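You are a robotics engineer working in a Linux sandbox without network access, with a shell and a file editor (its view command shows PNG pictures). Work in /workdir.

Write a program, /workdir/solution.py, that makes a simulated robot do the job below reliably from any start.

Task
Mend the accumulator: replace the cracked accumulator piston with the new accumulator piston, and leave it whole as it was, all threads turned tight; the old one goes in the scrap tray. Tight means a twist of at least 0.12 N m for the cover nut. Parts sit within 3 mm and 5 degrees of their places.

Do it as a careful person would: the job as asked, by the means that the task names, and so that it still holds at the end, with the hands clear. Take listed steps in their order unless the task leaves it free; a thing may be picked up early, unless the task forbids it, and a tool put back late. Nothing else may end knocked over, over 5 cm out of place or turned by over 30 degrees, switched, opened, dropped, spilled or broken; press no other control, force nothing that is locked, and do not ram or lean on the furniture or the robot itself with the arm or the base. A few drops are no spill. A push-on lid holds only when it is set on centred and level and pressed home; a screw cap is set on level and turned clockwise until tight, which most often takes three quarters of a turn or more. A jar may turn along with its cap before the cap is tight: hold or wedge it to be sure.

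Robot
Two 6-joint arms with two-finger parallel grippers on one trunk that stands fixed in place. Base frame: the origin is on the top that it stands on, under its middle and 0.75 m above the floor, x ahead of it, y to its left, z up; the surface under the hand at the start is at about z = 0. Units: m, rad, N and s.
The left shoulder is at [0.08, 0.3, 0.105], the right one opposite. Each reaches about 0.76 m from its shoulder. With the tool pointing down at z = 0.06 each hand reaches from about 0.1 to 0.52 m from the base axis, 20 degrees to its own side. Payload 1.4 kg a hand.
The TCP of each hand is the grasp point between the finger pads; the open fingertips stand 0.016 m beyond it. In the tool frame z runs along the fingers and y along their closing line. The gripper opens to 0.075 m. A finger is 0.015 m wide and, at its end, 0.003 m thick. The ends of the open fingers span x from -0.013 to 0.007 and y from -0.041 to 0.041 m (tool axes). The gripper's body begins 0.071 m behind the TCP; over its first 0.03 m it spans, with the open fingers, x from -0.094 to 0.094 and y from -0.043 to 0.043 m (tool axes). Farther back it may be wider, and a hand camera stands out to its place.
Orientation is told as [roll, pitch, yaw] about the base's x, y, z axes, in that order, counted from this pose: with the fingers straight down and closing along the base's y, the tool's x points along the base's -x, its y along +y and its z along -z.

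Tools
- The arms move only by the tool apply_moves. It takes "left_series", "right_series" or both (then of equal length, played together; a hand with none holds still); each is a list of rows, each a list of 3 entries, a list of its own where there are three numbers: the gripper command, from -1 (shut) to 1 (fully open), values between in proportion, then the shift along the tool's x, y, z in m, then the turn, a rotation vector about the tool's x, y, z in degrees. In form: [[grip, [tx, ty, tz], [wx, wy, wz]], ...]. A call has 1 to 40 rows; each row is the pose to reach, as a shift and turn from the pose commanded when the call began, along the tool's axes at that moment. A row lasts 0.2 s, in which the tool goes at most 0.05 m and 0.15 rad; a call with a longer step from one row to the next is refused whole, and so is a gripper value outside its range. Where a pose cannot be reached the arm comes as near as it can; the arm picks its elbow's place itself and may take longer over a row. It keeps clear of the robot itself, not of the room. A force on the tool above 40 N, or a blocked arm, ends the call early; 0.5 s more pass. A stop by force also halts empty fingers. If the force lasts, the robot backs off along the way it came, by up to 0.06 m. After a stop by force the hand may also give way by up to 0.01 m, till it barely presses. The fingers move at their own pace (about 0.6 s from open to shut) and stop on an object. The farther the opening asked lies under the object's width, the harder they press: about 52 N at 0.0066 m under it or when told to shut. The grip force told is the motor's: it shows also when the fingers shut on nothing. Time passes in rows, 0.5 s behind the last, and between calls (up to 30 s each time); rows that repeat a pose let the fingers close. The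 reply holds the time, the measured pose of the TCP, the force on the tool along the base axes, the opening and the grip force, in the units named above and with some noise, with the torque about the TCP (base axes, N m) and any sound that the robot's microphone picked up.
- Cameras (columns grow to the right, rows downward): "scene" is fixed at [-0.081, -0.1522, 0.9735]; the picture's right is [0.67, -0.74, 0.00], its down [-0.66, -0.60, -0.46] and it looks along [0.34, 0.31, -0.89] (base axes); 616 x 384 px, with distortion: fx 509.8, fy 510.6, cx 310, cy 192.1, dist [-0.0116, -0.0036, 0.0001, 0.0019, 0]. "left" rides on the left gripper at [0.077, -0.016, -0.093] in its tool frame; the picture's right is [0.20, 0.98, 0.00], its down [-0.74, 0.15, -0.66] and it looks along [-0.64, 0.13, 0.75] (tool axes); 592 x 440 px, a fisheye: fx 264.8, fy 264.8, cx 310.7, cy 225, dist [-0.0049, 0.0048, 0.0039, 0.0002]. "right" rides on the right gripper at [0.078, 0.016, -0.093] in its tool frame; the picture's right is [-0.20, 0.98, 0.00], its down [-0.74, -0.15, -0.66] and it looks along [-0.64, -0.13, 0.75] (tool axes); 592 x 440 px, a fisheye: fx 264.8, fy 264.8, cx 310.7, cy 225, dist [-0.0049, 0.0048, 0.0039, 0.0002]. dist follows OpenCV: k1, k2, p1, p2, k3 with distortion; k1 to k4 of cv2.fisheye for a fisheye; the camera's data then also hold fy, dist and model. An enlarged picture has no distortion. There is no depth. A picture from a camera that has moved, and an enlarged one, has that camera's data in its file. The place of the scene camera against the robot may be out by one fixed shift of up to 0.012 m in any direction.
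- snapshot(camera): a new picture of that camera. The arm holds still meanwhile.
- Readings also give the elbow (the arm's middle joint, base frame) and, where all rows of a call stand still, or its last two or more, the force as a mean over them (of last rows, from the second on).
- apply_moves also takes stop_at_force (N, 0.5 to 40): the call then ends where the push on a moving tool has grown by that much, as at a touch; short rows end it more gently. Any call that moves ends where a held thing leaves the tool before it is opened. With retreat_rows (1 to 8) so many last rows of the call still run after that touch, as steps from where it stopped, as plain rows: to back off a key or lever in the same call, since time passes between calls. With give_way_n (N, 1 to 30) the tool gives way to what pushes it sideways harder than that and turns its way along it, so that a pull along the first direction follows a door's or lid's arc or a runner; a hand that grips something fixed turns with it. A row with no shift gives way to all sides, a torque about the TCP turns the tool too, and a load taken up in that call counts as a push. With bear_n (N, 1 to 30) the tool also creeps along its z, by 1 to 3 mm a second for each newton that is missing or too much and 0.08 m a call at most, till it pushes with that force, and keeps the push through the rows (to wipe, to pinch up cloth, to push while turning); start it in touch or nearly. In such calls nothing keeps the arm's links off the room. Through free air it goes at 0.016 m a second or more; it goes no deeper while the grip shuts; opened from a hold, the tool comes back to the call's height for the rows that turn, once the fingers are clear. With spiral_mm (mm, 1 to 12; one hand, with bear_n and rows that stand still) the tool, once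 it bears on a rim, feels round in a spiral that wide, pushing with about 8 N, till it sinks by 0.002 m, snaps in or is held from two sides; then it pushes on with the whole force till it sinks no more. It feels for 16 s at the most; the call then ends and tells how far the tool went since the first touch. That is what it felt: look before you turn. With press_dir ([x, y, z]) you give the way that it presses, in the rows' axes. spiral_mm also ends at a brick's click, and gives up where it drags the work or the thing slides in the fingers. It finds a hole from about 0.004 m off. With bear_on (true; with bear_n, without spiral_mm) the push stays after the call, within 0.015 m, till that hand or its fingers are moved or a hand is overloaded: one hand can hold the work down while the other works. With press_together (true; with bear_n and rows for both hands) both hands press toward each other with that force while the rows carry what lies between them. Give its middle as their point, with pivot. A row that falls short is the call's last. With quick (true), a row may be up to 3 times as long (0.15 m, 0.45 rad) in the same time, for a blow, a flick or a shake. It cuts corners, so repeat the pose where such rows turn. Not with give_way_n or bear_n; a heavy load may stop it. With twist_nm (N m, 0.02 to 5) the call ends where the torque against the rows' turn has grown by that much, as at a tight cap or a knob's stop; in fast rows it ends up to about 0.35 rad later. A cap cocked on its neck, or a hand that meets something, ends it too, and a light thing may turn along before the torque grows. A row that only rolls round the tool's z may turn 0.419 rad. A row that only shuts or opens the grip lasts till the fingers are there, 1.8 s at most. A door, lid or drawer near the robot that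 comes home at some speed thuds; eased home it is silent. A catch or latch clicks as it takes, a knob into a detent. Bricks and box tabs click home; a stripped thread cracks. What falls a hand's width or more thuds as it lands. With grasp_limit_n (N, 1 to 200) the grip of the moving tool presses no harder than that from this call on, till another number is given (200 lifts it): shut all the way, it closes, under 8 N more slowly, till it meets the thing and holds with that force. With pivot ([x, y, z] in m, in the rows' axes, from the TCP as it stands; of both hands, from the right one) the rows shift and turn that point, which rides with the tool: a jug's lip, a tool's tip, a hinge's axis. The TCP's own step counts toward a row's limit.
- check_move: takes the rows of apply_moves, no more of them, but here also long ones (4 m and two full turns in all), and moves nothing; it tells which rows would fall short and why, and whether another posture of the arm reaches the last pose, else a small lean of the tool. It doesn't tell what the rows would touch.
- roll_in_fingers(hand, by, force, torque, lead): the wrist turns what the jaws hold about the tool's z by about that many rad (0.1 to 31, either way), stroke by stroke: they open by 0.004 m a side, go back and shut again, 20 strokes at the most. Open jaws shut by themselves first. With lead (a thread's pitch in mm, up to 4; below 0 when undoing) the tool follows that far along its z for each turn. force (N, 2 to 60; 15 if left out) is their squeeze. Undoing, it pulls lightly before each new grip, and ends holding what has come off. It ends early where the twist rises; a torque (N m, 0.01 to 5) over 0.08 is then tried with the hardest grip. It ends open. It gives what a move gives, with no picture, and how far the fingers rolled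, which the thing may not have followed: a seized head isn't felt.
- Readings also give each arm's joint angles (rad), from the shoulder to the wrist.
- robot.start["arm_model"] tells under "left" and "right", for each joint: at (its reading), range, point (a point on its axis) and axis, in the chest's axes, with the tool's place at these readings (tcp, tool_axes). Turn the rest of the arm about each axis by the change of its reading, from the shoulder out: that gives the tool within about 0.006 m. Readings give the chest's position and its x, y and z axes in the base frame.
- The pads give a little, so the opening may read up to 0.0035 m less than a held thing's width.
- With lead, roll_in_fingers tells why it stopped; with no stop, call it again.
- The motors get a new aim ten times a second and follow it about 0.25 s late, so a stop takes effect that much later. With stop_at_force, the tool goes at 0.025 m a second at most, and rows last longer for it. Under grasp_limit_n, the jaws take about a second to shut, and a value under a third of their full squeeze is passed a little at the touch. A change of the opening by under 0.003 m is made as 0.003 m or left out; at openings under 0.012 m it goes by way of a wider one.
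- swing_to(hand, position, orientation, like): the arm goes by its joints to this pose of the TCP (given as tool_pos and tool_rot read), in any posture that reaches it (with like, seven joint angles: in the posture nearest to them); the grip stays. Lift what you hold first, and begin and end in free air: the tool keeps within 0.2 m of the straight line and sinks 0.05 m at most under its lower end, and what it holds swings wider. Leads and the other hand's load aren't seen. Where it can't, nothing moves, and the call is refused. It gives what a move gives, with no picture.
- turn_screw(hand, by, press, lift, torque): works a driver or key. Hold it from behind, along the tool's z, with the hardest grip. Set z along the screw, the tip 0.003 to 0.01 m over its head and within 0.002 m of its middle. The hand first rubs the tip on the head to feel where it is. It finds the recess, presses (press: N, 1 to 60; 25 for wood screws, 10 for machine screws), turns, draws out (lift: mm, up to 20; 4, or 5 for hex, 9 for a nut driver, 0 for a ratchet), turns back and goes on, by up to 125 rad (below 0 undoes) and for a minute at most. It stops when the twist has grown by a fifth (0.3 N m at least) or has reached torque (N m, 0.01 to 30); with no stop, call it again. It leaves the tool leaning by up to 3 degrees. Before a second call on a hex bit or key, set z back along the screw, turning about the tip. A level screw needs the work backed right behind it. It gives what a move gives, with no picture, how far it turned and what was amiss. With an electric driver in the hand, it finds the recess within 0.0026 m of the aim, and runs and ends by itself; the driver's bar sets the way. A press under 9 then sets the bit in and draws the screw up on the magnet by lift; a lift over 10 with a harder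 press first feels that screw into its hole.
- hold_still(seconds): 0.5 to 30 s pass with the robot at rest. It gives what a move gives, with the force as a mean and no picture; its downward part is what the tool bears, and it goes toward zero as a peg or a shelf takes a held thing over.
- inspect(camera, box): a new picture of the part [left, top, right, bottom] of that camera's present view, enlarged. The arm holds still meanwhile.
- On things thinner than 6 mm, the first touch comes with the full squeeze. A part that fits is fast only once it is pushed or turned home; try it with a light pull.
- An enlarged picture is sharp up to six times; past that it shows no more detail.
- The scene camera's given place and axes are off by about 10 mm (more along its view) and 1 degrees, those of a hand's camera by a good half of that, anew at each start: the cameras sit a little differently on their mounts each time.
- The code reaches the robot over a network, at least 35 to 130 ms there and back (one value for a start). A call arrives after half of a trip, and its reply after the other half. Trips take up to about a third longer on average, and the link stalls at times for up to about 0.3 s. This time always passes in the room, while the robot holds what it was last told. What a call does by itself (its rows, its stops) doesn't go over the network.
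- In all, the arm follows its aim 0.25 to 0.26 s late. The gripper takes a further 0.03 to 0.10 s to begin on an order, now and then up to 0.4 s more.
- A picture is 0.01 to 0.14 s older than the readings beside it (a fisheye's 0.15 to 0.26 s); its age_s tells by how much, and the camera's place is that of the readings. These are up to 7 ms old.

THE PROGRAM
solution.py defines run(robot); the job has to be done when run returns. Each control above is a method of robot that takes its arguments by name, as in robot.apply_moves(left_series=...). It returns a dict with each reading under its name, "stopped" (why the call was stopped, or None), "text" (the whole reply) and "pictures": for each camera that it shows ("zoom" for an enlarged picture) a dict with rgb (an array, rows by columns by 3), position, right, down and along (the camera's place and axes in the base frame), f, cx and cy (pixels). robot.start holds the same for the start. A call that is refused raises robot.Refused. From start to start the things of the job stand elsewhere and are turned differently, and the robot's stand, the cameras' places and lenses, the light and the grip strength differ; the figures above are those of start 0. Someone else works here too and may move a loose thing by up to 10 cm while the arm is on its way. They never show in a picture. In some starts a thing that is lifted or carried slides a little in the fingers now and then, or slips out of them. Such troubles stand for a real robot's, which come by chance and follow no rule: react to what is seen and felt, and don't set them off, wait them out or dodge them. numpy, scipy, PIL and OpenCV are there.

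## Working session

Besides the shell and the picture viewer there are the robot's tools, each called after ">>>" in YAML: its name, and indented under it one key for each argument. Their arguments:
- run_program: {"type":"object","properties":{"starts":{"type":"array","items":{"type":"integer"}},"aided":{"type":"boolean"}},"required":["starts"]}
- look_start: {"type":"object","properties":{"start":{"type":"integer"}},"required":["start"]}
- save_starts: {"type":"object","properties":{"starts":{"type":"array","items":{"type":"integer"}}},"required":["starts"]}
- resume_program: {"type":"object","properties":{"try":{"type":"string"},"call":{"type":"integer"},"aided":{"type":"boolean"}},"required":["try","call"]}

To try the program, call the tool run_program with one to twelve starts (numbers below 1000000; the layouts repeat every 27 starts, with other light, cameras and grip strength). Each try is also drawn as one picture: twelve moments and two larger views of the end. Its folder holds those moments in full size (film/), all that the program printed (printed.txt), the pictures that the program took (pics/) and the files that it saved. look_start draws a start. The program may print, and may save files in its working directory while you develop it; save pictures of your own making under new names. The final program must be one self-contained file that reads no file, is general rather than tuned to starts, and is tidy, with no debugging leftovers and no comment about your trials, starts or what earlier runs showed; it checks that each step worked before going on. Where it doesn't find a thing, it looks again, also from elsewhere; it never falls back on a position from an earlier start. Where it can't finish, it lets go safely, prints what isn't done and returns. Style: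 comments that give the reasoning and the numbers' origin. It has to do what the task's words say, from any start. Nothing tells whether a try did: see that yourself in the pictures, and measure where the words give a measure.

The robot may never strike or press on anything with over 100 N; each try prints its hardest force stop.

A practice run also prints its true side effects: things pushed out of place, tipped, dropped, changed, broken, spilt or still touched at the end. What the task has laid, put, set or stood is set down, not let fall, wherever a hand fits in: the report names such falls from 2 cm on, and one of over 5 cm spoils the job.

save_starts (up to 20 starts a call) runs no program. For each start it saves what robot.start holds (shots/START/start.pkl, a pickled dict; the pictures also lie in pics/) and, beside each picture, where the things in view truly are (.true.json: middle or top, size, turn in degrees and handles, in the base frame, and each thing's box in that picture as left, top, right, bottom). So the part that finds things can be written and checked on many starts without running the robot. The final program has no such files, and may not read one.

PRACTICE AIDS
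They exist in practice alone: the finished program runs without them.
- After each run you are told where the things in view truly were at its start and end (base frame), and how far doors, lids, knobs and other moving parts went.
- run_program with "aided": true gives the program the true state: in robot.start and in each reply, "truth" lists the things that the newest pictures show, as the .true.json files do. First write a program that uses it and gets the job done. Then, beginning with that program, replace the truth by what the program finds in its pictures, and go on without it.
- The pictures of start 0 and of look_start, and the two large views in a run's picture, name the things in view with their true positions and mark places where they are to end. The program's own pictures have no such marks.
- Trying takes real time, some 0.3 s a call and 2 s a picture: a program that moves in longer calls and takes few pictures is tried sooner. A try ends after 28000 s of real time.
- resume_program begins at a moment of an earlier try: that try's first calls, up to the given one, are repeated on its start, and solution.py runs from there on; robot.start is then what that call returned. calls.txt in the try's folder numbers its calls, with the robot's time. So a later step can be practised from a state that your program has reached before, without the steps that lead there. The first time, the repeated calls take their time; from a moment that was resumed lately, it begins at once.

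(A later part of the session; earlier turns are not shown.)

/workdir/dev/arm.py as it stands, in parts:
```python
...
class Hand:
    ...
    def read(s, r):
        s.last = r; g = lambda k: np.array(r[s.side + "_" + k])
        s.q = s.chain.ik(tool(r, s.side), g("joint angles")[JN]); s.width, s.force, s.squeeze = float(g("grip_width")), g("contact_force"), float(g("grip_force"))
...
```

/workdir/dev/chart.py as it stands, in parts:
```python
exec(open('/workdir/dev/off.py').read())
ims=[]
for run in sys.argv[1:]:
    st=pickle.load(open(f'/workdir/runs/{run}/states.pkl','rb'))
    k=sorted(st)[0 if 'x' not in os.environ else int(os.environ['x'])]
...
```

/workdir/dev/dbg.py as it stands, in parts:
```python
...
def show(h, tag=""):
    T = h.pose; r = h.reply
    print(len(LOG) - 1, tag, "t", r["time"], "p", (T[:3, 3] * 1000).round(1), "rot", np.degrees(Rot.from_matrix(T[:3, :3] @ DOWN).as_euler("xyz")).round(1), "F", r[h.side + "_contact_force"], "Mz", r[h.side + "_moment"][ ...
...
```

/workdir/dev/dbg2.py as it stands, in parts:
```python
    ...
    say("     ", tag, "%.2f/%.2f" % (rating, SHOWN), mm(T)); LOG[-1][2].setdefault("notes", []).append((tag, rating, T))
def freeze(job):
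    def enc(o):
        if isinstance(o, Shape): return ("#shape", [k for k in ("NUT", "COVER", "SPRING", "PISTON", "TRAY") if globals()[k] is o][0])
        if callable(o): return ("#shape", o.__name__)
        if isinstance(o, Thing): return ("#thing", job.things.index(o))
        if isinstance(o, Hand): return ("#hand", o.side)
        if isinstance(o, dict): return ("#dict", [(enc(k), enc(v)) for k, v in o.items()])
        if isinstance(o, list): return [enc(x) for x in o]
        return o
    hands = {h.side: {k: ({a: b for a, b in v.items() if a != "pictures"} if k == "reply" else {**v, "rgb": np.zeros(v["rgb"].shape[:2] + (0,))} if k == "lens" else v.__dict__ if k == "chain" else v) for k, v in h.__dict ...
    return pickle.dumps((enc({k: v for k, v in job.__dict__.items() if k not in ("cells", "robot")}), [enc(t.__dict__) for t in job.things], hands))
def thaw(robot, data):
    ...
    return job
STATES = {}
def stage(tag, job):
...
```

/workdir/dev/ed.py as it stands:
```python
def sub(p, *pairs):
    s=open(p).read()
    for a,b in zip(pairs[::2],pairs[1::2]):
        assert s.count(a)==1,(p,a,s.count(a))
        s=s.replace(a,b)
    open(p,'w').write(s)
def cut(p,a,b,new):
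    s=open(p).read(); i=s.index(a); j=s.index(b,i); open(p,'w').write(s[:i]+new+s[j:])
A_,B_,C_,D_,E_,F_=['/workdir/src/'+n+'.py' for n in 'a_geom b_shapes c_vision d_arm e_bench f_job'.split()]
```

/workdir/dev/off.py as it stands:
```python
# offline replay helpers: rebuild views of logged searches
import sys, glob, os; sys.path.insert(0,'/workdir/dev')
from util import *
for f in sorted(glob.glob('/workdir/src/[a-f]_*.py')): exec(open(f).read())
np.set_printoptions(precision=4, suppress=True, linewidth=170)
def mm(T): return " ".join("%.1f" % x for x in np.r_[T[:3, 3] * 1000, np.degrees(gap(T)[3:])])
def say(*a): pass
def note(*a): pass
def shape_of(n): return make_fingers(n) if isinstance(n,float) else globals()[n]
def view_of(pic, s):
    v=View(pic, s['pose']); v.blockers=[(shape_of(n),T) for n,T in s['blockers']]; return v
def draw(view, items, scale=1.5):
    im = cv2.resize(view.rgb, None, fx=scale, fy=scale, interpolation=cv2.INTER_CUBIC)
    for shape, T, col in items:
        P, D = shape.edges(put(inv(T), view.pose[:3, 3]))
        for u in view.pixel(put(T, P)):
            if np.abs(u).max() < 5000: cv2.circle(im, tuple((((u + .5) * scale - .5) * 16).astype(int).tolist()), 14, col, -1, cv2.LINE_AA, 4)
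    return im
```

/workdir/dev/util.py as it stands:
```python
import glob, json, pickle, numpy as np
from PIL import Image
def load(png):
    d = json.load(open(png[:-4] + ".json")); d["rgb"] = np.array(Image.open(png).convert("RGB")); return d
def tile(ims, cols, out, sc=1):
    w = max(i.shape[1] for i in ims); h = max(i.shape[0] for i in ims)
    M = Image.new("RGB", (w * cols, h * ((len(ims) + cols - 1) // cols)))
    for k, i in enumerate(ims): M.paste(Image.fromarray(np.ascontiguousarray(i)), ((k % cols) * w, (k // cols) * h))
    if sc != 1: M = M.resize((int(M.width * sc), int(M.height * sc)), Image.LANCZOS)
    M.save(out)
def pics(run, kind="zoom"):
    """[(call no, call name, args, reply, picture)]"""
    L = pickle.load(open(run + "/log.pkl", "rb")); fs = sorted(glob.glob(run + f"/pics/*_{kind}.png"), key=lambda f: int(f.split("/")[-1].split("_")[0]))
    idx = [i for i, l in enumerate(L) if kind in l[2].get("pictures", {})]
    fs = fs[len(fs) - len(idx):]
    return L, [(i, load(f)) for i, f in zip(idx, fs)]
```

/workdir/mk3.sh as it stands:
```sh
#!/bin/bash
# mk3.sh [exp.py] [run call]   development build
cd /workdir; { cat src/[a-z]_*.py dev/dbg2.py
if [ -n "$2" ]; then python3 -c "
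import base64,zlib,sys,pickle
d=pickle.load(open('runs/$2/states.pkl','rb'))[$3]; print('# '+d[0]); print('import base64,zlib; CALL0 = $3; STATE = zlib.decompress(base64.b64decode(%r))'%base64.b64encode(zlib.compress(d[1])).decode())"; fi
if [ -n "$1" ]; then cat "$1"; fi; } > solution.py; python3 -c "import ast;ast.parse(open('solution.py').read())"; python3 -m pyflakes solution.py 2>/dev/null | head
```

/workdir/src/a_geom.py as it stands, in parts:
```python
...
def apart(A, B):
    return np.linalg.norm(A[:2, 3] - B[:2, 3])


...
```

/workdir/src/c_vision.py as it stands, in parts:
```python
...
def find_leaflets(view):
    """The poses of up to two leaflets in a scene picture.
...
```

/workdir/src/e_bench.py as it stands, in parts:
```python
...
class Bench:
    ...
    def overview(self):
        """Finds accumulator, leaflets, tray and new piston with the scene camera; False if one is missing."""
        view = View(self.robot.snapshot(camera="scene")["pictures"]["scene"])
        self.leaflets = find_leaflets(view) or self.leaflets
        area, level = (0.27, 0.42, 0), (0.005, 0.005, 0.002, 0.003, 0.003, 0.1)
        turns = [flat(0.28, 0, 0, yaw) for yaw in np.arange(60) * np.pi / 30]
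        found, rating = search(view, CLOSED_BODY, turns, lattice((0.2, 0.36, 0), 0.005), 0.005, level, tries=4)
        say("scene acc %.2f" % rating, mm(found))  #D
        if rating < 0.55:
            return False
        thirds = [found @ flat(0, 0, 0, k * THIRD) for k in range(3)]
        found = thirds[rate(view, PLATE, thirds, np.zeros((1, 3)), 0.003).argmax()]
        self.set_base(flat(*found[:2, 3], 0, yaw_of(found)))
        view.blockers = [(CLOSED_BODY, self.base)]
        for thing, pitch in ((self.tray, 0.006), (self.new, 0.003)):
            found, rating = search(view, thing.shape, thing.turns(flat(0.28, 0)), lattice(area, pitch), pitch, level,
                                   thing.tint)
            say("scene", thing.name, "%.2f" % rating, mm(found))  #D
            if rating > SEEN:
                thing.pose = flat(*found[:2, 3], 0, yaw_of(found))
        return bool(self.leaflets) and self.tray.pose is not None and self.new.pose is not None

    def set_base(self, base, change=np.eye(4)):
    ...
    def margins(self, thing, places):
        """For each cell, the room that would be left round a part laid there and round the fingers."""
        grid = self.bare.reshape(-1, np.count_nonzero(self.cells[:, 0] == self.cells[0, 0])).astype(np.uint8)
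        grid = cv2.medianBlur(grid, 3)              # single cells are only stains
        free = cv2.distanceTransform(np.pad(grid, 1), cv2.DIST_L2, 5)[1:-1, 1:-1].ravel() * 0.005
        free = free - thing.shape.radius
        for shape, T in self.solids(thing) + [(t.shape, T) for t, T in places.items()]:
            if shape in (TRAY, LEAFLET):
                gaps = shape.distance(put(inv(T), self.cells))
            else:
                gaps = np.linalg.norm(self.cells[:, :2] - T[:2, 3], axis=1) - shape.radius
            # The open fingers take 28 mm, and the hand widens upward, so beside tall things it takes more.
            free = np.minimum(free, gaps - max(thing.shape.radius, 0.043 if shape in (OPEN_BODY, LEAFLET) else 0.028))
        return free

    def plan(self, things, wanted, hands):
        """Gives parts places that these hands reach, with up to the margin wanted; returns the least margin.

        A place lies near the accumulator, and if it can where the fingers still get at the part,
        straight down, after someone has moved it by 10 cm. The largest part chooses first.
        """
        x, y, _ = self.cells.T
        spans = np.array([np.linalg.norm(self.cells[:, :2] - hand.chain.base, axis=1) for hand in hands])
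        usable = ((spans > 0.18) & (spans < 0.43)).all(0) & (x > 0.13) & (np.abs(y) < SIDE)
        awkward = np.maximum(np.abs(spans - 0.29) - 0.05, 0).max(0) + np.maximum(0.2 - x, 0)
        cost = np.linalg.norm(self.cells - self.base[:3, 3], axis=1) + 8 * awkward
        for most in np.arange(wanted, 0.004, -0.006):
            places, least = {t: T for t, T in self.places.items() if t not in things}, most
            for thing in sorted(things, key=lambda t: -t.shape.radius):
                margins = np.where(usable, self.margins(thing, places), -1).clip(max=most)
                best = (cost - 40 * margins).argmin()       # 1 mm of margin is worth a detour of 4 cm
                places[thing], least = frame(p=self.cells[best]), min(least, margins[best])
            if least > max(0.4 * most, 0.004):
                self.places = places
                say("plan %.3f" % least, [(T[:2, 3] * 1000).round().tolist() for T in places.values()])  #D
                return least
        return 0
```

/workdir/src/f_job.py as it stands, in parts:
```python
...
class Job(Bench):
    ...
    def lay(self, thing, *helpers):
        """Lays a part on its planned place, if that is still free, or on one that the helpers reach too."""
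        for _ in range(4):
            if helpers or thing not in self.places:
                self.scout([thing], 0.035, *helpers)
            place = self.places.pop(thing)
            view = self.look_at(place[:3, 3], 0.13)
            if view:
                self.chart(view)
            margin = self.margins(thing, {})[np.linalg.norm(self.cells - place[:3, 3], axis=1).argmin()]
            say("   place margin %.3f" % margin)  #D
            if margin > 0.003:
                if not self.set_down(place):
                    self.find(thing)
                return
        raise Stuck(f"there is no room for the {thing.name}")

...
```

>>> run_program:
  starts: [5,8,19,25,11]
  aided: true

```text
start 5: the program ran to its end; ended at 73 s after 63 calls; force stops 0; side effects: none; picture: runs/028_start5/film.png
truly, at the start (base frame, m): new accumulator piston middle [0.213, 0.318, 0.022], turned 35.0 degrees; accumulator cover middle [0.198, 0.18, 0.067], turned -90.0 degrees; cover nut middle [0.238, 0.18, 0.065], turned -90.0 degrees; cover nut middle [0.158, 0.226, 0.065], turned -90.0 degrees; cover nut middle [0.159, 0.134, 0.065], turned -90.0 degrees; scrap tray top [0.27, 0.0, 0.004], turned -90.0 degrees; leaflet middle [0.514, -0.42, 0.133], turned -90.0 degrees; pump cover middle [0.26, -0.25, 0.012], turned -90.0 degrees; leaflet middle [0.456, 0.179, 0.133], turned -90.0 degrees; pump dowel middle [0.305, -0.455, 0.017], turned -90.0 degrees; pump dowel middle [0.305, -0.495, 0.017], turned -90.0 degrees; pump body middle [0.185, -0.42, 0.018], turned -90.0 degrees; outer rotor middle [0.15, -0.275, 0.006], turned -90.0 degrees; pump screw middle [0.305, -0.535, 0.014], turned -90.0 degrees; pump screw middle [0.305, -0.575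, 0.014], turned -90.0 degrees; scrap tray middle [0.27, 0.0, 0.014], turned -90.0 degrees
truly, at the end (base frame, m): new accumulator piston middle [0.213, 0.318, 0.022], turned 35.0 degrees; accumulator cover middle [0.198, 0.18, 0.067], turned -90.0 degrees; cover nut middle [0.238, 0.18, 0.065], turned -90.0 degrees; cover nut middle [0.158, 0.226, 0.065], turned -90.0 degrees; cover nut middle [0.159, 0.134, 0.065], turned -90.0 degrees; scrap tray top [0.27, 0.0, 0.004], turned -90.0 degrees; pump body middle [0.185, -0.42, 0.018], turned -90.0 degrees; pump dowel middle [0.305, -0.455, 0.017], turned -90.0 degrees; pump dowel middle [0.305, -0.495, 0.017], turned -90.0 degrees; leaflet middle [0.456, 0.179, 0.133], turned -90.0 degrees; pump screw middle [0.305, -0.535, 0.014], turned -90.0 degrees; outer rotor middle [0.15, -0.275, 0.006], turned -90.0 degrees; pump cover middle [0.26, -0.25, 0.012], turned -90.0 degrees; pump screw middle [0.305, -0.575, 0.014], turned -90.0 degrees; leaflet middle [0.514, -0.42, 0.133], turned -90.0 degrees; cross screwdriver middle [0.19, -0.645, 0.015], turned -110.0 degrees

start 8: the program ran to its end; ended at 67 s after 36 calls; force stops 0; side effects: none; picture: runs/028_start8/film.png
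truly, at the start (base frame, m): new accumulator piston middle [0.087, 0.147, 0.022], turned -133.0 degrees; accumulator cover middle [0.198, 0.03, 0.067], turned -90.0 degrees; cover nut middle [0.238, 0.03, 0.065], turned -90.0 degrees; cover nut middle [0.158, 0.076, 0.065], turned -90.0 degrees; cover nut middle [0.159, -0.016, 0.065], turned -90.0 degrees; scrap tray top [0.103, -0.141, 0.004], turned 11.0 degrees; leaflet middle [0.43, 0.149, 0.133], turned -99.0 degrees; pump cover middle [0.26, -0.4, 0.012], turned -90.0 degrees; inner rotor middle [0.315, 0.55, 0.028], turned -92.0 degrees; leaflet middle [0.514, -0.57, 0.133], turned -90.0 degrees; outer rotor middle [0.15, -0.425, 0.006], turned -90.0 degrees; pump dowel middle [0.305, -0.605, 0.017], turned -90.0 degrees; scrap tray middle [0.103, -0.141, 0.014], turned 11.0 degrees; pump body middle [0.185, -0.57, 0.018], turned -90.0 degrees; pump dowel middle [0.305, -0.645, 0.017], turned -90.0 degrees; pump screw middle [0.305, -0.685, 0.014], turned -90.0 degrees
truly, at the end (base frame, m): new accumulator piston middle [0.087, 0.147, 0.022], turned -133.0 degrees; accumulator cover middle [0.198, 0.03, 0.067], turned -90.0 degrees; cover nut middle [0.238, 0.03, 0.065], turned -90.0 degrees; cover nut middle [0.158, 0.076, 0.065], turned -90.0 degrees; cover nut middle [0.159, -0.016, 0.065], turned -90.0 degrees; scrap tray top [0.103, -0.141, 0.004], turned 11.0 degrees; pump cover middle [0.26, -0.4, 0.012], turned -90.0 degrees; outer rotor middle [0.15, -0.425, 0.006], turned -90.0 degrees; inner rotor middle [0.315, 0.55, 0.028], turned -92.0 degrees; leaflet middle [0.43, 0.149, 0.133], turned -99.0 degrees; pump body middle [0.185, -0.57, 0.018], turned -90.0 degrees; leaflet middle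 [0.514, -0.57, 0.133], turned -90.0 degrees; scrap tray middle [0.103, -0.141, 0.014], turned 11.0 degrees; cross screwdriver middle [0.19, -0.795, 0.015], turned -110.0 degrees

start 19: the program ran to its end; ended at 70 s after 33 calls; force stops 0; side effects: none; picture: runs/028_start19/film.png
truly, at the start (base frame, m): new accumulator piston middle [0.114, -0.047, 0.022], turned -13.0 degrees; accumulator cover middle [0.248, -0.02, 0.067], turned -90.0 degrees; cover nut middle [0.288, -0.02, 0.065], turned -90.0 degrees; cover nut middle [0.208, 0.026, 0.065], turned -90.0 degrees; cover nut middle [0.209, -0.066, 0.065], turned -90.0 degrees; scrap tray top [0.32, -0.2, 0.004], turned -90.0 degrees; scrap tray middle [0.32, -0.2, 0.014], turned -90.0 degrees; pump cover middle [0.31, -0.45, 0.012], turned -90.0 degrees; inner rotor middle [0.365, 0.5, 0.028], turned -92.0 degrees; leaflet middle [0.524, 0.036, 0.133], turned -85.0 degrees; outer rotor middle [0.2, -0.475, 0.006], turned -90.0 degrees; leaflet middle [0.564, -0.62, 0.133], turned -90.0 degrees; pump dowel middle [0.355, -0.655, 0.017], turned -90.0 degrees; pump body middle [0.235, -0.62, 0.018], turned -90.0 degrees; pump dowel middle [0.355, -0.695, 0.017], turned -90.0 degrees
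truly, at the end (base frame, m): new accumulator piston middle [0.114, -0.047, 0.022], turned -13.0 degrees; accumulator cover middle [0.248, -0.02, 0.067], turned -90.0 degrees; cover nut middle [0.288, -0.02, 0.065], turned -90.0 degrees; cover nut middle [0.208, 0.026, 0.065], turned -90.0 degrees; cover nut middle [0.209, -0.066, 0.065], turned -90.0 degrees; scrap tray top [0.32, -0.2, 0.004], turned -90.0 degrees; pump cover middle [0.31, -0.45, 0.012], turned -90.0 degrees; outer rotor middle [0.2, -0.475, 0.006], turned -90.0 degrees; scrap tray middle [0.32, -0.2, 0.014], turned -90.0 degrees; inner rotor middle [0.365, 0.5, 0.028], turned -92.0 degrees; pump body middle [0.235, -0.62, 0.018], turned -90.0 degrees; pump dowel middle [0.355, -0.655, 0.017], turned -90.0 degrees; leaflet middle [0.564, -0.62, 0.133], turned -90.0 degrees; pump dowel middle [0.355, -0.695, 0.017], turned -90.0 degrees; pump screw middle [0.355, -0.735, 0.014], turned -90.0 degrees; pump screw middle [0.355, -0.775, 0.014], turned -90.0 degrees

start 25: the program ran to its end; ended at 66 s after 34 calls; force stops 0; side effects: none; picture: runs/028_start25/film.png
truly, at the start (base frame, m): new accumulator piston middle [0.222, 0.253, 0.022], turned -154.0 degrees; accumulator cover middle [0.198, 0.08, 0.067], turned -90.0 degrees; cover nut middle [0.238, 0.08, 0.065], turned -90.0 degrees; cover nut middle [0.158, 0.126, 0.065], turned -90.0 degrees; cover nut middle [0.159, 0.034, 0.065], turned -90.0 degrees; scrap tray top [0.161, -0.116, 0.004], turned 130.0 degrees; leaflet middle [0.49, 0.185, 0.133], turned -93.0 degrees; pump cover middle [0.26, -0.35, 0.012], turned -90.0 degrees; leaflet middle [0.514, -0.52, 0.133], turned -90.0 degrees; pump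 dowel middle [0.305, -0.555, 0.017], turned -90.0 degrees; scrap tray middle [0.161, -0.116, 0.014], turned 130.0 degrees; pump body middle [0.185, -0.52, 0.018], turned -90.0 degrees; pump dowel middle [0.305, -0.595, 0.017], turned -90.0 degrees; pump screw middle [0.305, -0.635, 0.014], turned -90.0 degrees; inner rotor middle [0.315, 0.6, 0.028], turned -92.0 degrees; pump screw middle [0.305, -0.675, 0.014], turned -90.0 degrees
truly, at the end (base frame, m): new accumulator piston middle [0.222, 0.253, 0.022], turned -154.0 degrees; accumulator cover middle [0.198, 0.08, 0.067], turned -90.0 degrees; cover nut middle [0.238, 0.08, 0.065], turned -90.0 degrees; cover nut middle [0.158, 0.126, 0.065], turned -90.0 degrees; cover nut middle [0.159, 0.034, 0.065], turned -90.0 degrees; scrap tray top [0.161, -0.116, 0.004], turned 130.0 degrees; pump cover middle [0.26, -0.35, 0.012], turned -90.0 degrees; outer rotor middle [0.15, -0.375, 0.006], turned -90.0 degrees; pump body middle [0.185, -0.52, 0.018], turned -90.0 degrees; leaflet middle [0.49, 0.185, 0.133], turned -93.0 degrees; pump dowel middle [0.305, -0.555, 0.017], turned -90.0 degrees; inner rotor middle [0.315, 0.6, 0.028], turned -92.0 degrees; pump dowel middle [0.305, -0.595, 0.017], turned -90.0 degrees; pump screw middle [0.305, -0.635, 0.014], turned -90.0 degrees; leaflet middle [0.514, -0.52, 0.133], turned -90.0 degrees; scrap tray middle [0.161, -0.116, 0.014], turned 130.0 degrees

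start 11: the program ran to its end; ended at 66 s after 33 calls; force stops 0; side effects: none; picture: runs/028_start11/film.png
truly, at the start (base frame, m): new accumulator piston middle [0.108, 0.1, 0.022], turned -155.0 degrees; accumulator cover middle [0.248, 0.08, 0.067], turned -90.0 degrees; cover nut middle [0.288, 0.08, 0.065], turned -90.0 degrees; cover nut middle [0.208, 0.126, 0.065], turned -90.0 degrees; cover nut middle [0.209, 0.034, 0.065], turned -90.0 degrees; scrap tray top [0.179, -0.069, 0.004], turned 64.0 degrees; pump cover middle [0.31, -0.35, 0.012], turned -90.0 degrees; outer rotor middle [0.2, -0.375, 0.006], turned -90.0 degrees; leaflet middle [0.488, 0.11, 0.133], turned -80.0 degrees; leaflet middle [0.564, -0.52, 0.133], turned -90.0 degrees; pump dowel middle [0.355, -0.555, 0.017], turned -90.0 degrees; pump body middle [0.235, -0.52, 0.018], turned -90.0 degrees; pump dowel middle [0.355, -0.595, 0.017], turned -90.0 degrees; inner rotor middle [0.365, 0.6, 0.028], turned -92.0 degrees; scrap tray middle [0.179, -0.069, 0.014], turned 64.0 degrees; pump screw middle [0.355, -0.635, 0.014], turned -90.0 degrees
truly, at the end (base frame, m): new accumulator piston middle [0.108, 0.1, 0.022], turned -155.0 degrees; accumulator cover middle [0.248, 0.08, 0.067], turned -90.0 degrees; cover nut middle [0.288, 0.08, 0.065], turned -90.0 degrees; cover nut middle [0.208, 0.126, 0.065], turned -90.0 degrees; cover nut middle [0.209, 0.034, 0.065], turned -90.0 degrees; scrap tray top [0.179, -0.069, 0.004], turned 64.0 degrees; outer rotor middle [0.2, -0.375, 0.006], turned -90.0 degrees; pump cover middle [0.31, -0.35, 0.012], turned -90.0 degrees; pump body middle [0.235, -0.52, 0.018], turned -90.0 degrees; inner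 rotor middle [0.365, 0.6, 0.028], turned -92.0 degrees; pump dowel middle [0.355, -0.555, 0.017], turned -90.0 degrees; pump dowel middle [0.355, -0.595, 0.017], turned -90.0 degrees; leaflet middle [0.488, 0.11, 0.133], turned -80.0 degrees; leaflet middle [0.564, -0.52, 0.133], turned -90.0 degrees; scrap tray middle [0.179, -0.069, 0.014], turned 64.0 degrees; cross screwdriver middle [0.24, -0.745, 0.015], turned -110.0 degrees
```

```bash
cd /workdir; for s in 5 8 19 25 11; do echo == $s; grep "plan\|leaflet\|BEY\|Error" runs/028_start$s/trace.txt | cut -c1-170; done; python3 dev/chart.py 028_start5 028_start8 028_start25 028_start11 028_start19
```

```text
== 5
3 scene leaflet 0.82 366.5 175.4 0.0 0.0 0.0 1.1
3 scene leaflet 0.61 537.5 -446.2 0.0 0.0 0.0 2.9
22 plan 0.005 [[135.0, 45.0], [270.0, 105.0], [295.0, 160.0], [290.0, 215.0], [290.0, 260.0]]
25 plan 0.005 [[135.0, 45.0], [285.0, 115.0], [285.0, 240.0], [280.0, 390.0], [285.0, 290.0]]
28 plan 0.014 [[245.0, 430.0], [155.0, 35.0], [160.0, -40.0], [270.0, 275.0], [285.0, 110.0]]
== 8
3 scene leaflet 1.00 344.7 152.0 0.0 0.0 0.0 -7.4
3 scene leaflet 0.49 651.2 -352.3 0.0 0.0 0.0 -2.3
26 plan 0.012 [[230.0, 165.0], [260.0, 360.0], [250.0, 290.0], [385.0, 440.0], [210.0, -100.0]]
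29 plan 0.019 [[245.0, 415.0], [230.0, 165.0], [235.0, 240.0], [355.0, 445.0], [260.0, 300.0]]
== 19
3 scene leaflet 0.99 433.4 19.3 0.0 0.0 0.0 6.3
3 scene leaflet 0.63 486.6 -629.0 0.0 0.0 0.0 2.9
25 plan 0.005 [[205.0, -150.0], [335.0, -95.0], [300.0, -305.0], [350.0, -305.0], [400.0, -305.0]]
28 plan 0.006 [[395.0, -335.0], [240.0, -140.0], [335.0, -95.0], [295.0, -305.0], [295.0, -365.0]]
== 25
3 scene leaflet 1.00 391.8 167.5 0.0 0.0 0.0 -4.0
3 scene leaflet 0.46 414.5 -545.7 0.0 0.0 0.0 -0.6
23 plan 0.005 [[295.0, 175.0], [305.0, 70.0], [290.0, 20.0], [225.0, -35.0], [325.0, 270.0]]
26 plan 0.011 [[295.0, 175.0], [300.0, 295.0], [295.0, 360.0], [295.0, 5.0], [245.0, -40.0]]
29 plan 0.018 [[280.0, 405.0], [290.0, 180.0], [305.0, 280.0], [305.0, 120.0], [290.0, -5.0]]
== 11
3 scene leaflet 1.00 407.1 80.8 0.0 0.0 0.0 9.7
3 scene leaflet 0.60 485.7 -532.4 0.0 0.0 0.0 1.1
25 plan 0.017 [[255.0, 230.0], [300.0, 375.0], [375.0, 390.0], [235.0, 350.0], [315.0, -25.0]]
28 plan 0.027 [[285.0, 390.0], [270.0, 215.0], [410.0, 390.0], [240.0, 275.0], [315.0, -25.0]]
```

View /workdir/v/chart.png

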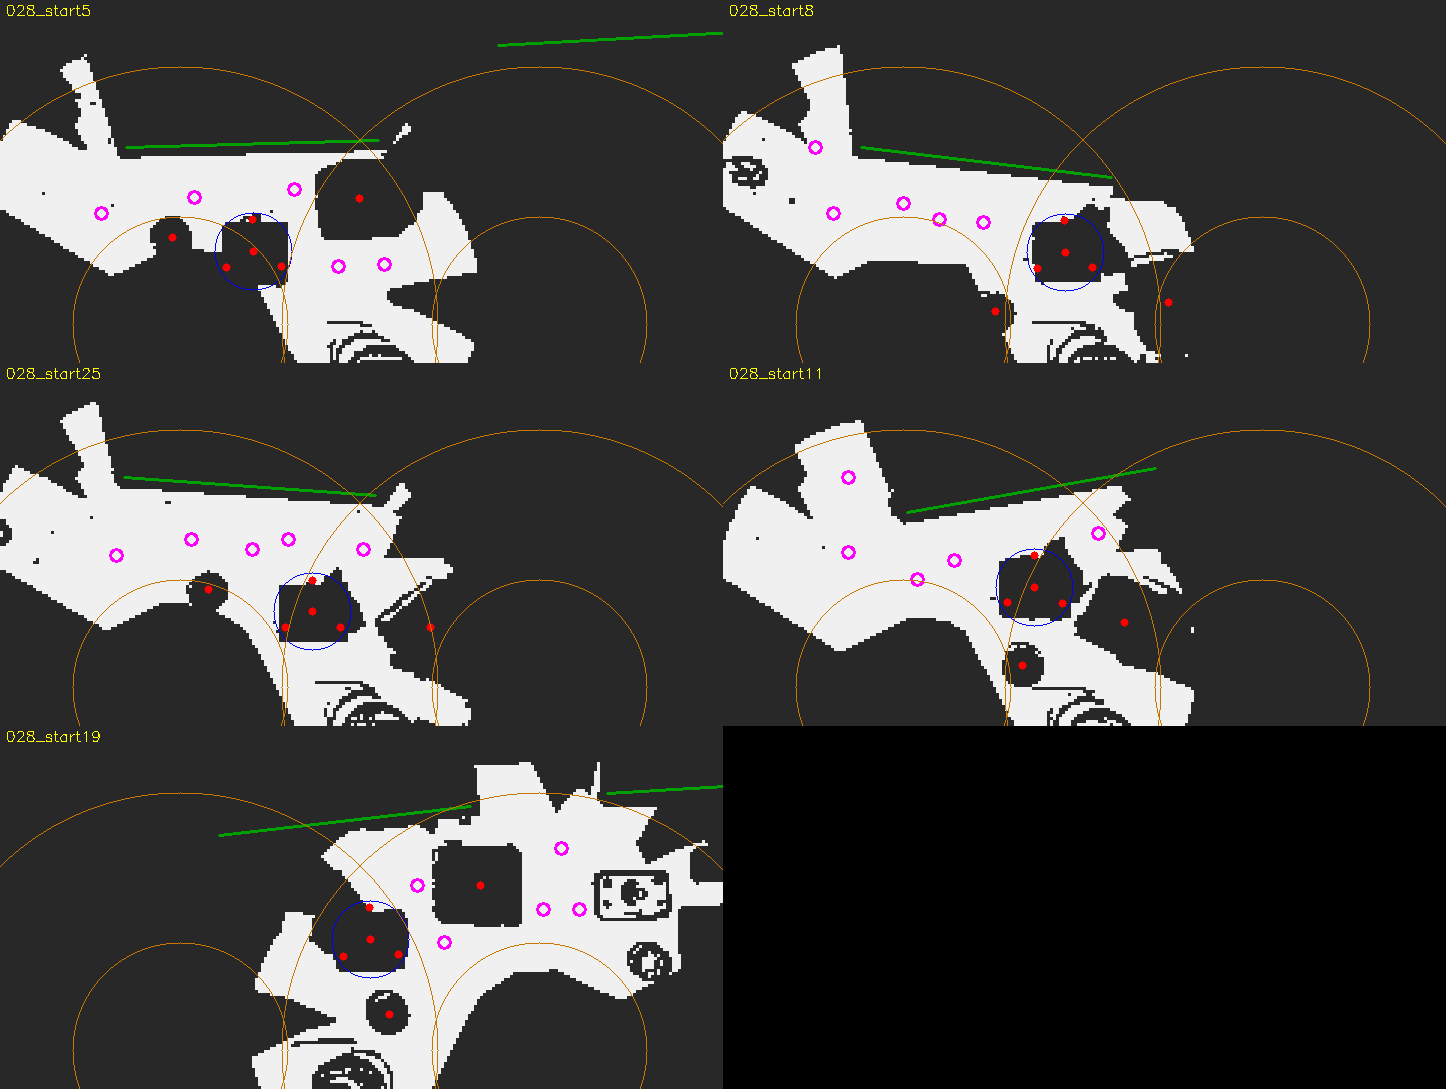

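```bash
cd /workdir; python3 - <<'EOF'
exec(open('/workdir/dev/ed.py').read())
sub(E_, """        free = free - thing.shape.radius
""", """        # The open fingers take 28 mm, and the hand widens upward, so beside tall things it takes more.
        free = free - max(thing.shape.radius, 0.028)
""", """            # The open fingers take 28 mm, and the hand widens upward, so beside tall things it takes more.
""", "")
EOF
cat > dev/offjob.py <<'EOF'
exec(open('/workdir/dev/off.py').read())
_s=open('/workdir/dev/dbg2.py').read()
exec(_s[_s.index('def freeze'):_s.index('STATES = {}')])
def job_of(run, k=0):
    st=pickle.load(open(f'/workdir/runs/{run}/states.pkl','rb'))
    key=k if k in st else sorted(st)[k]
    return thaw(None, st[key][1])
EOF
cat > dev/plan1.py <<'EOF'
exec(open('/workdir/dev/offjob.py').read())
for run in sys.argv[1:]:
    j=job_of(run); j.places={}
    th=j.nuts+[j.cover,j.spring]
    m=j.plan(th,0.035,[j.main])
    out=[]
    for t,T in j.places.items():
        mg=j.margins(t,{u:P for u,P in j.places.items() if u is not t})[np.linalg.norm(j.cells-T[:3,3],axis=1).argmin()]
        out.append("%s(%.0f,%.0f):%.0f"%(t.name[-3:],*(T[:2,3]*1000),mg*1000))
    print(run,"%.3f"%m,*out)
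EOF
python3 dev/plan1.py 028_start{5,8,25,11,19} 027_start{9,10,12,16,17,20,23}
```

```text
028_start5 0.012 ver(245,430):17 ing(145,40):29 nut(275,270):20 nut(285,115):12 nut(160,-25):19
028_start8 0.016 ver(255,440):19 ing(245,140):18 nut(255,195):16 nut(260,250):17 nut(270,330):17
028_start25 0.018 ver(280,405):37 ing(290,180):24 nut(305,280):30 nut(305,120):18 nut(295,5):22
028_start11 0.022 ver(285,385):28 ing(280,200):22 nut(265,265):25 nut(400,385):22 nut(220,215):22
028_start19 0.006 ver(395,-335):6 ing(235,-140):12 nut(350,-80):12 nut(295,-305):11 nut(185,-125):13
027_start9 0.035 ver(255,150):35 ing(380,185):37 nut(335,250):35 nut(300,315):35 nut(370,335):35
027_start10 0.035 ver(345,-180):35 ing(300,-300):35 nut(220,-150):36 nut(370,-330):36 nut(160,-85):35
027_start12 0.034 ver(275,190):35 ing(365,285):36 nut(300,325):36 nut(400,220):34 nut(365,360):35
027_start16 0.028 ver(290,400):37 ing(315,65):31 nut(200,-20):38 nut(275,10):28 nut(375,100):28
027_start17 0.022 ver(360,335):35 ing(210,35):36 nut(265,425):26 nut(200,-40):36 nut(325,445):22
027_start20 0.032 ver(305,345):35 ing(195,65):36 nut(420,295):32 nut(345,50):35 nut(230,445):32
027_start23 0.034 ver(290,375):38 ing(305,245):34 nut(180,-20):36 nut(420,370):37 nut(140,60):35
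```

```bash
cd /workdir; python3 - <<'EOF'
exec(open('/workdir/dev/ed.py').read())
sub(E_, "for most in np.arange(wanted, 0.004, -0.006):", "for most in np.arange(wanted, 0.001, -0.006):",
 "if least > max(0.4 * most, 0.004):", "if least > 0.4 * most:")
sub(F_, "if margin > 0.003:", "if margin > -0.003:         # the chart is good to about one cell, and its edges are blurred outward")
EOF
cat dev/leaf6.py; cat dev/leaf1.py | head -30; grep leaflet runs/027_start*/trace.txt | grep scene | cut -c1-100
```

```text
exec(open('/workdir/dev/leaf1.py').read().split("if __name__")[0])
src=open('/workdir/src/c_vision.py').read(); i=src.index('def find_leaflets'); exec(src[i:].replace('score < 0.6','score < 0.3').replace('range(2)','range(3)'))
SC=[]
def say(*a): SC.append(a[0].split()[-1])
ims=[]
for s in range(12):
    p=pics('runs/026_start%d'%s,'scene')[1][-1][1]; v=View(p); T=[leaf_pose(t) for t in truth(s) if t['name']=='leaflet']
    out=[]; SC.clear(); items=[]
    for k,F in enumerate(find_leaflets(v)):
        d=min((gap(inv(X)@F) for X in T),key=lambda g:np.linalg.norm(g[:2]))
        out.append('%s (%4.0f %4.0f %3.0f)'%(SC[k],d[0]*1000,d[1]*1000,np.degrees(d[5])))
        sh=Shape().line((0,-.21,0),(0,.21,0),80).line((0,0,0),(.15,0,.265),40); items.append((sh,F,[(0,255,0),(255,0,255),(0,255,255)][k]))
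    print(s,*out,flush=True); ims.append(draw(v,items,1))
tile(ims,3,'v/a.png',1)
exec(open('/workdir/dev/lib.py').read())
def truth(s):
    seen={}
    for f in glob.glob(f'shots/{s}/pics/*.true.json'):
        d=json.load(open(f))
        for t in (d if isinstance(d,list) else d.get('things',d)):
            if 'centre' in t: seen[(t['name'],tuple(t['centre']))]=t
    return list(seen.values())
def leaf_pose(t):
    yaw=np.radians(t['yaw']+90); return flat(*t['centre'][:2],0,yaw)@flat(-0.0965,0)
if __name__=='__main__':
    ims=[]
    for s in (7,13,8,19):
        st=pickle.load(open(f'shots/{s}/start.pkl','rb')); p=st['pictures']['scene']; pass
        v=View(p); items=[]
        for t in truth(s):
            if t['name']=='leaflet':
                sh=Shape()
                for d in (0.134,):
                    c=np.array([(0,-.21,0),(0,.21,0),(d,.21,.265),(d,-.21,.265)])
                    for a,b in zip(c,np.roll(c,1,0)): sh.line(a,b,90)
                sh.loop(box(0,0.193,-.21,.21),0,0.008)
                items.append((sh,leaf_pose(t),(0,255,0)))
        for side in ('left','right'):
            T=read_tool(st,side); sh=Shape(); sh.points=hand_points(0.075); sh.tangents=sh.points*0+1; items.append((sh,T,(255,0,255)))
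        ims.append(draw(v,items,1.3))
    tile(ims,2,'v/a.png',1)
runs/027_start10/trace.txt:3 scene leaflet 0.97 527.5 -46.2 0.0 0.0 0.0 2.9
runs/027_start10/trace.txt:3 scene leaflet 0.95 517.2 -606.8 0.0 0.0 0.0 1.1
runs/027_start11/trace.txt:3 scene leaflet 1.00 407.1 80.8 0.0 0.0 0.0 9.7
runs/027_start11/trace.txt:3 scene leaflet 0.60 485.7 -532.4 0.0 0.0 0.0 1.1
runs/027_start12/trace.txt:3 scene leaflet 0.99 504.8 -21.5 0.0 0.0 0.0 -0.6
runs/027_start12/trace.txt:3 scene leaflet 0.57 514.3 -582.5 0.0 0.0 0.0 2.9
runs/027_start16/trace.txt:3 scene leaflet 0.80 480.8 -416.3 0.0 0.0 0.0 -0.6
runs/027_start16/trace.txt:3 scene leaflet 0.66 465.1 247.4 0.0 0.0 0.0 1.1
runs/027_start17/trace.txt:3 scene leaflet 1.00 515.8 -416.7 0.0 0.0 0.0 -0.6
runs/027_start17/trace.txt:3 scene leaflet 1.00 502.8 113.1 0.0 0.0 0.0 1.1
runs/027_start19/trace.txt:3 scene leaflet 0.99 433.4 19.3 0.0 0.0 0.0 6.3
runs/027_start19/trace.txt:3 scene leaflet 0.63 486.6 -629.0 0.0 0.0 0.0 2.9
runs/027_start20/trace.txt:3 scene leaflet 0.94 526.7 173.2 0.0 0.0 0.0 -0.6
runs/027_start20/trace.txt:3 scene leaflet 0.48 513.1 -426.9 0.0 0.0 0.0 -2.3
runs/027_start23/trace.txt:3 scene leaflet 0.87 440.6 73.4 0.0 0.0 0.0 8.0
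runs/027_start23/trace.txt:3 scene leaflet 0.72 524.4 -466.6 0.0 0.0 0.0 1.1
runs/027_start25/trace.txt:3 scene leaflet 1.00 391.8 167.5 0.0 0.0 0.0 -4.0
runs/027_start25/trace.txt:3 scene leaflet 0.46 414.5 -545.7 0.0 0.0 0.0 -0.6
runs/027_start5/trace.txt:3 scene leaflet 0.82 366.5 175.4 0.0 0.0 0.0 1.1
runs/027_start5/trace.txt:3 scene leaflet 0.60 537.5 -446.2 0.0 0.0 0.0 2.9
runs/027_start8/trace.txt:3 scene leaflet 1.00 344.7 152.0 0.0 0.0 0.0 -7.4
runs/027_start8/trace.txt:3 scene leaflet 0.49 651.2 -352.3 0.0 0.0 0.0 -2.3
runs/027_start9/trace.txt:3 scene leaflet 0.92 342.2 -155.5 0.0 0.0 0.0 -45.3
runs/027_start9/trace.txt:3 scene leaflet 0.52 757.5 304.9 0.0 0.0 0.0 47.6
```

```bash
cd /workdir; ls runs/027_start16/pics | head; python3 - <<'EOF'
exec(open('/workdir/dev/off.py').read())
ims=[]
for s in (16,17,5,20):
    L,P=pics(f'runs/027_start{s}','scene'); ims.append(cv2.resize(P[-1][1]['rgb'],None,fx=1.2,fy=1.2))
tile(ims,2,'v/show.png')
EOF
```

```text
000_left.json
000_left.png
000_right.json
000_right.png
000_scene.json
000_scene.png
004_scene.json
004_scene.png
009_zoom.json
009_zoom.png
```

View /workdir/v/show.png

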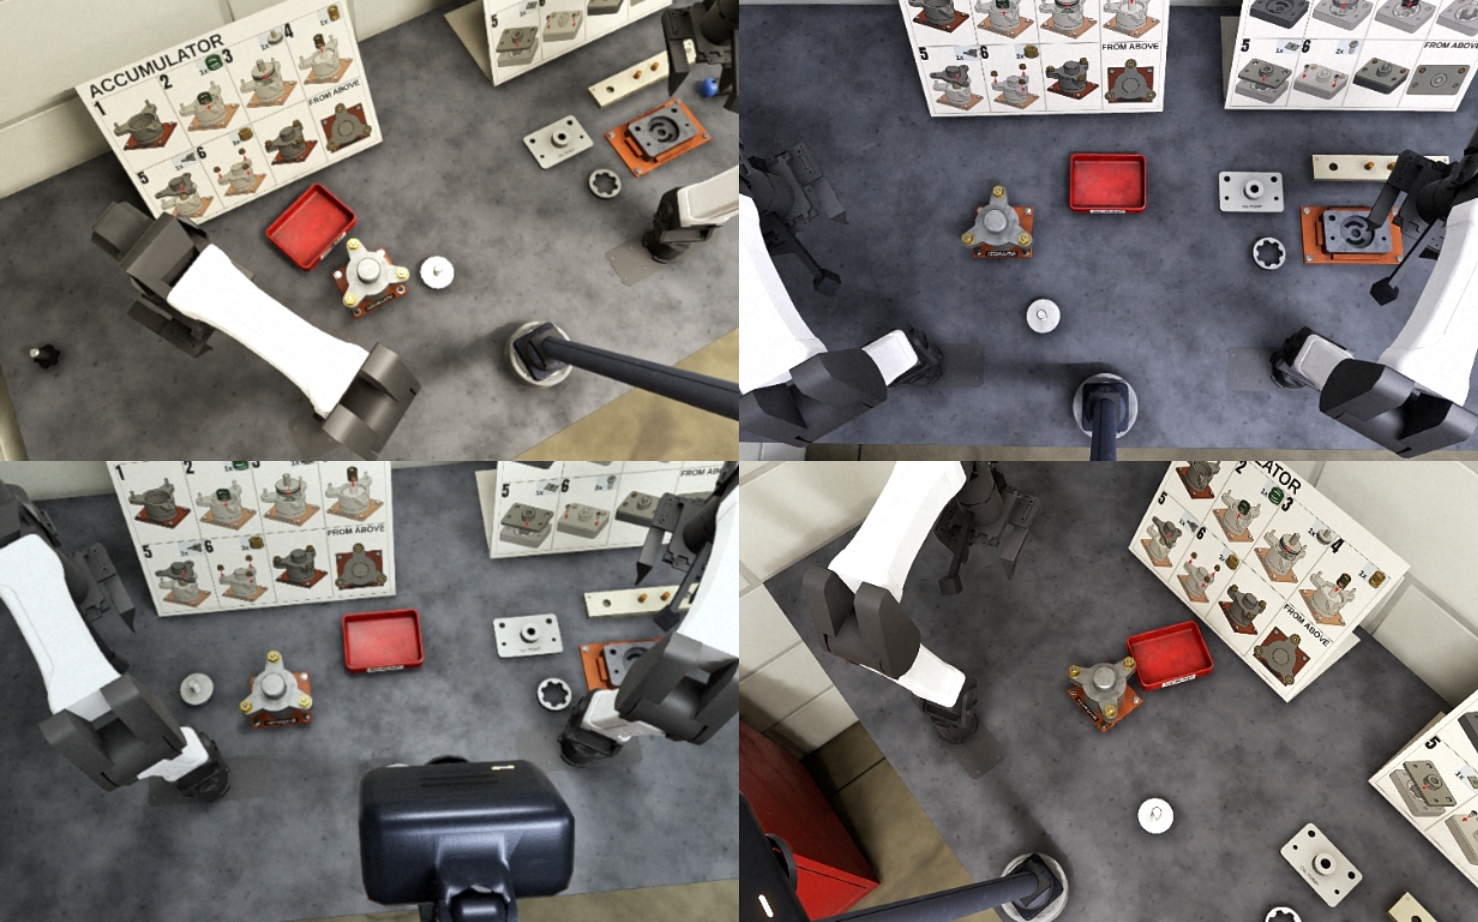

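```bash
cd /workdir; python3 - <<'EOF'
exec(open('/workdir/dev/ed.py').read())
sub(E_, "        self.leaflets = find_leaflets(view) or self.leaflets\n", "        self.leaflets += [T for T in find_leaflets(view) if all(apart(T, known) > 0.2 for known in self.leaflets)]\n",
"        return bool(self.leaflets) and self.tray.pose is not None and self.new.pose is not None\n",
"        return all(t.pose is not None for t in self.things) and any(apart(T, self.base) < 0.45 for T in self.leaflets)\n",
'"""Finds accumulator, leaflets, tray and new piston with the scene camera; False if one is missing."""',
'"""Finds the accumulator, its leaflet, tray and new piston with the scene camera; False if one is missing."""')
EOF
./mk3.sh
```

```text
(no output)
```

>>> run_program:
  starts: [46,35,38]
  aided: true

```text
start 46: the program ran to its end; ended at 1522 s after 903 calls; force stops 0; side effects: none; picture: runs/029_start46/film.png
truly, at the start (base frame, m): new accumulator piston middle [0.114, -0.047, 0.022], turned -13.0 degrees; accumulator cover middle [0.248, -0.02, 0.067], turned -90.0 degrees; cover nut middle [0.288, -0.02, 0.065], turned -90.0 degrees; cover nut middle [0.208, 0.026, 0.065], turned -90.0 degrees; cover nut middle [0.209, -0.066, 0.065], turned -90.0 degrees; scrap tray top [0.32, -0.2, 0.004], turned -90.0 degrees; scrap tray middle [0.32, -0.2, 0.014], turned -90.0 degrees; pump cover middle [0.31, -0.45, 0.012], turned -90.0 degrees; inner rotor middle [0.365, 0.5, 0.028], turned -92.0 degrees; leaflet middle [0.525, 0.037, 0.133], turned -85.0 degrees; outer rotor middle [0.2, -0.475, 0.006], turned -90.0 degrees; leaflet middle [0.564, -0.62, 0.133], turned -90.0 degrees; pump dowel middle [0.355, -0.655, 0.017], turned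 -90.0 degrees; pump body middle [0.235, -0.62, 0.018], turned -90.0 degrees; pump dowel middle [0.355, -0.695, 0.017], turned -90.0 degrees
truly, at the end (base frame, m): accumulator cover middle [0.248, -0.02, 0.067], turned -90.0 degrees; cover nut middle [0.288, -0.02, 0.064], turned 89.0 degrees; cover nut middle [0.209, 0.026, 0.064], turned 42.0 degrees; cover nut middle [0.209, -0.066, 0.064], turned 95.0 degrees; cracked accumulator piston middle [0.32, -0.201, 0.026], turned -126.0 degrees; scrap tray top [0.32, -0.2, 0.004], turned -90.0 degrees; outer rotor middle [0.2, -0.475, 0.006], turned -90.0 degrees; pump cover middle [0.31, -0.45, 0.012], turned -90.0 degrees; inner rotor middle [0.365, 0.5, 0.028], turned -92.0 degrees; pump body middle [0.235, -0.62, 0.018], turned -90.0 degrees; scrap tray middle [0.32, -0.2, 0.014], turned -90.0 degrees; pump dowel middle [0.355, -0.655, 0.017], turned -90.0 degrees; pump dowel middle [0.355, -0.695, 0.017], turned -90.0 degrees; leaflet middle [0.564, -0.62, 0.133], turned -90.0 degrees
The accumulator is mended and the cracked piston is in the scrap tray.

start 35: the program ran to its end; ended at 902 s after 537 calls; force stops 0; side effects: none; picture: runs/029_start35/film.png
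truly, at the start (base frame, m): new accumulator piston middle [0.087, 0.147, 0.022], turned -133.0 degrees; accumulator cover middle [0.198, 0.03, 0.067], turned -90.0 degrees; cover nut middle [0.238, 0.03, 0.065], turned -90.0 degrees; cover nut middle [0.158, 0.076, 0.065], turned -90.0 degrees; cover nut middle [0.159, -0.016, 0.065], turned -90.0 degrees; scrap tray top [0.103, -0.141, 0.004], turned 11.0 degrees; leaflet middle [0.43, 0.149, 0.133], turned -99.0 degrees; pump cover middle [0.26, -0.4, 0.012], turned -90.0 degrees; inner rotor middle [0.315, 0.55, 0.028], turned -92.0 degrees; leaflet middle [0.514, -0.57, 0.133], turned -90.0 degrees; outer rotor middle [0.15, -0.425, 0.006], turned -90.0 degrees; pump dowel middle [0.305, -0.605, 0.017], turned -90.0 degrees; scrap tray middle [0.103, -0.141, 0.014], turned 11.0 degrees; pump body middle [0.185, -0.57, 0.018], turned -90.0 degrees; pump dowel middle [0.305, -0.645, 0.017], turned -90.0 degrees; pump screw middle [0.305, -0.685, 0.014], turned -90.0 degrees
truly, at the end (base frame, m): new accumulator piston middle [0.087, 0.147, 0.022], turned -133.0 degrees; accumulator cover middle [0.262, 0.45, 0.015], turned 12.0 degrees; cover nut middle [0.256, 0.204, 0.006], turned 2.0 degrees; cover nut middle [0.264, 0.263, 0.006], turned 78.0 degrees; cover nut middle [0.274, 0.327, 0.006], turned 95.0 degrees; cracked accumulator piston middle [0.103, -0.144, 0.026], turned -109.0 degrees; scrap tray top [0.103, -0.141, 0.004], turned 11.0 degrees; scrap tray middle [0.103, -0.141, 0.014], turned 11.0 degrees; pump cover middle [0.26, -0.4, 0.012], turned -90.0 degrees; outer rotor middle [0.15, -0.425, 0.006], turned -90.0 degrees; pump body middle [0.185, -0.57, 0.018], turned -90.0 degrees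; pump dowel middle [0.305, -0.605, 0.017], turned -90.0 degrees; pump dowel middle [0.305, -0.645, 0.017], turned -90.0 degrees; leaflet middle [0.514, -0.57, 0.133], turned -90.0 degrees; cross screwdriver middle [0.19, -0.795, 0.015], turned -110.0 degrees; leaflet middle [0.43, 0.149, 0.133], turned -99.0 degrees
The cracked piston is not seen in the tray.
Stopped while scrapping the cracked piston: the cracked piston cannot be picked up. Not done: scrapping the cracked piston; fitting the new piston; fitting the spring; fitting the cover; tightening a cover nut; tightening a cover nut; tightening a cover nut

start 38: the program ran to its end; ended at 68 s after 10 calls; force stops 0; side effects: none; picture: runs/029_start38/film.png
truly, at the start (base frame, m): new accumulator piston middle [0.108, 0.1, 0.022], turned -155.0 degrees; accumulator cover middle [0.248, 0.08, 0.067], turned -90.0 degrees; cover nut middle [0.288, 0.08, 0.065], turned -90.0 degrees; cover nut middle [0.208, 0.126, 0.065], turned -90.0 degrees; cover nut middle [0.209, 0.034, 0.065], turned -90.0 degrees; scrap tray top [0.179, -0.069, 0.004], turned 64.0 degrees; pump cover middle [0.31, -0.35, 0.012], turned -90.0 degrees; outer rotor middle [0.2, -0.375, 0.006], turned -90.0 degrees; leaflet middle [0.488, 0.11, 0.133], turned -80.0 degrees; leaflet middle [0.564, -0.52, 0.133], turned -90.0 degrees; pump dowel middle [0.355, -0.555, 0.017], turned -90.0 degrees; pump body middle [0.235, -0.52, 0.018], turned -90.0 degrees; pump dowel middle [0.355, -0.595, 0.017], turned -90.0 degrees; inner rotor middle [0.365, 0.6, 0.028], turned -92.0 degrees; scrap tray middle [0.179, -0.069, 0.014], turned 64.0 degrees; pump screw middle [0.355, -0.635, 0.014], turned -90.0 degrees
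truly, at the end (base frame, m): new accumulator piston middle [0.108, 0.1, 0.022], turned -155.0 degrees; accumulator cover middle [0.248, 0.08, 0.067], turned -90.0 degrees; cover nut middle [0.288, 0.08, 0.065], turned -90.0 degrees; cover nut middle [0.208, 0.126, 0.065], turned -90.0 degrees; scrap tray top [0.179, -0.069, 0.004], turned 64.0 degrees; pump cover middle [0.31, -0.35, 0.012], turned -90.0 degrees; outer rotor middle [0.2, -0.375, 0.006], turned -90.0 degrees; pump body middle [0.235, -0.52, 0.018], turned -90.0 degrees; inner rotor middle [0.365, 0.6, 0.028], turned -92.0 degrees; scrap tray middle [0.179, -0.069, 0.014], turned 64.0 degrees; pump dowel middle [0.355, -0.555, 0.017], turned -90.0 degrees; pump dowel middle [0.355, -0.595, 0.017], turned -90.0 degrees; leaflet middle [0.488, 0.11, 0.133], turned -80.0 degrees; leaflet middle [0.564, -0.52, 0.133], turned -90.0 degrees; pump screw middle [0.355, -0.635, 0.014], turned -90.0 degrees; pump screw middle [0.355, -0.675, 0.014], turned -90.0 degrees
Stopped while finding the accumulator: the accumulator is not to be seen. Not done: finding the accumulator; undoing a cover nut; undoing a cover nut; undoing a cover nut; taking off the cover; taking out the spring; scrapping the cracked piston; fitting the new piston; fitting the spring; fitting the cover; tightening a cover nut; tightening a cover nut; tightening a cover nut
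```

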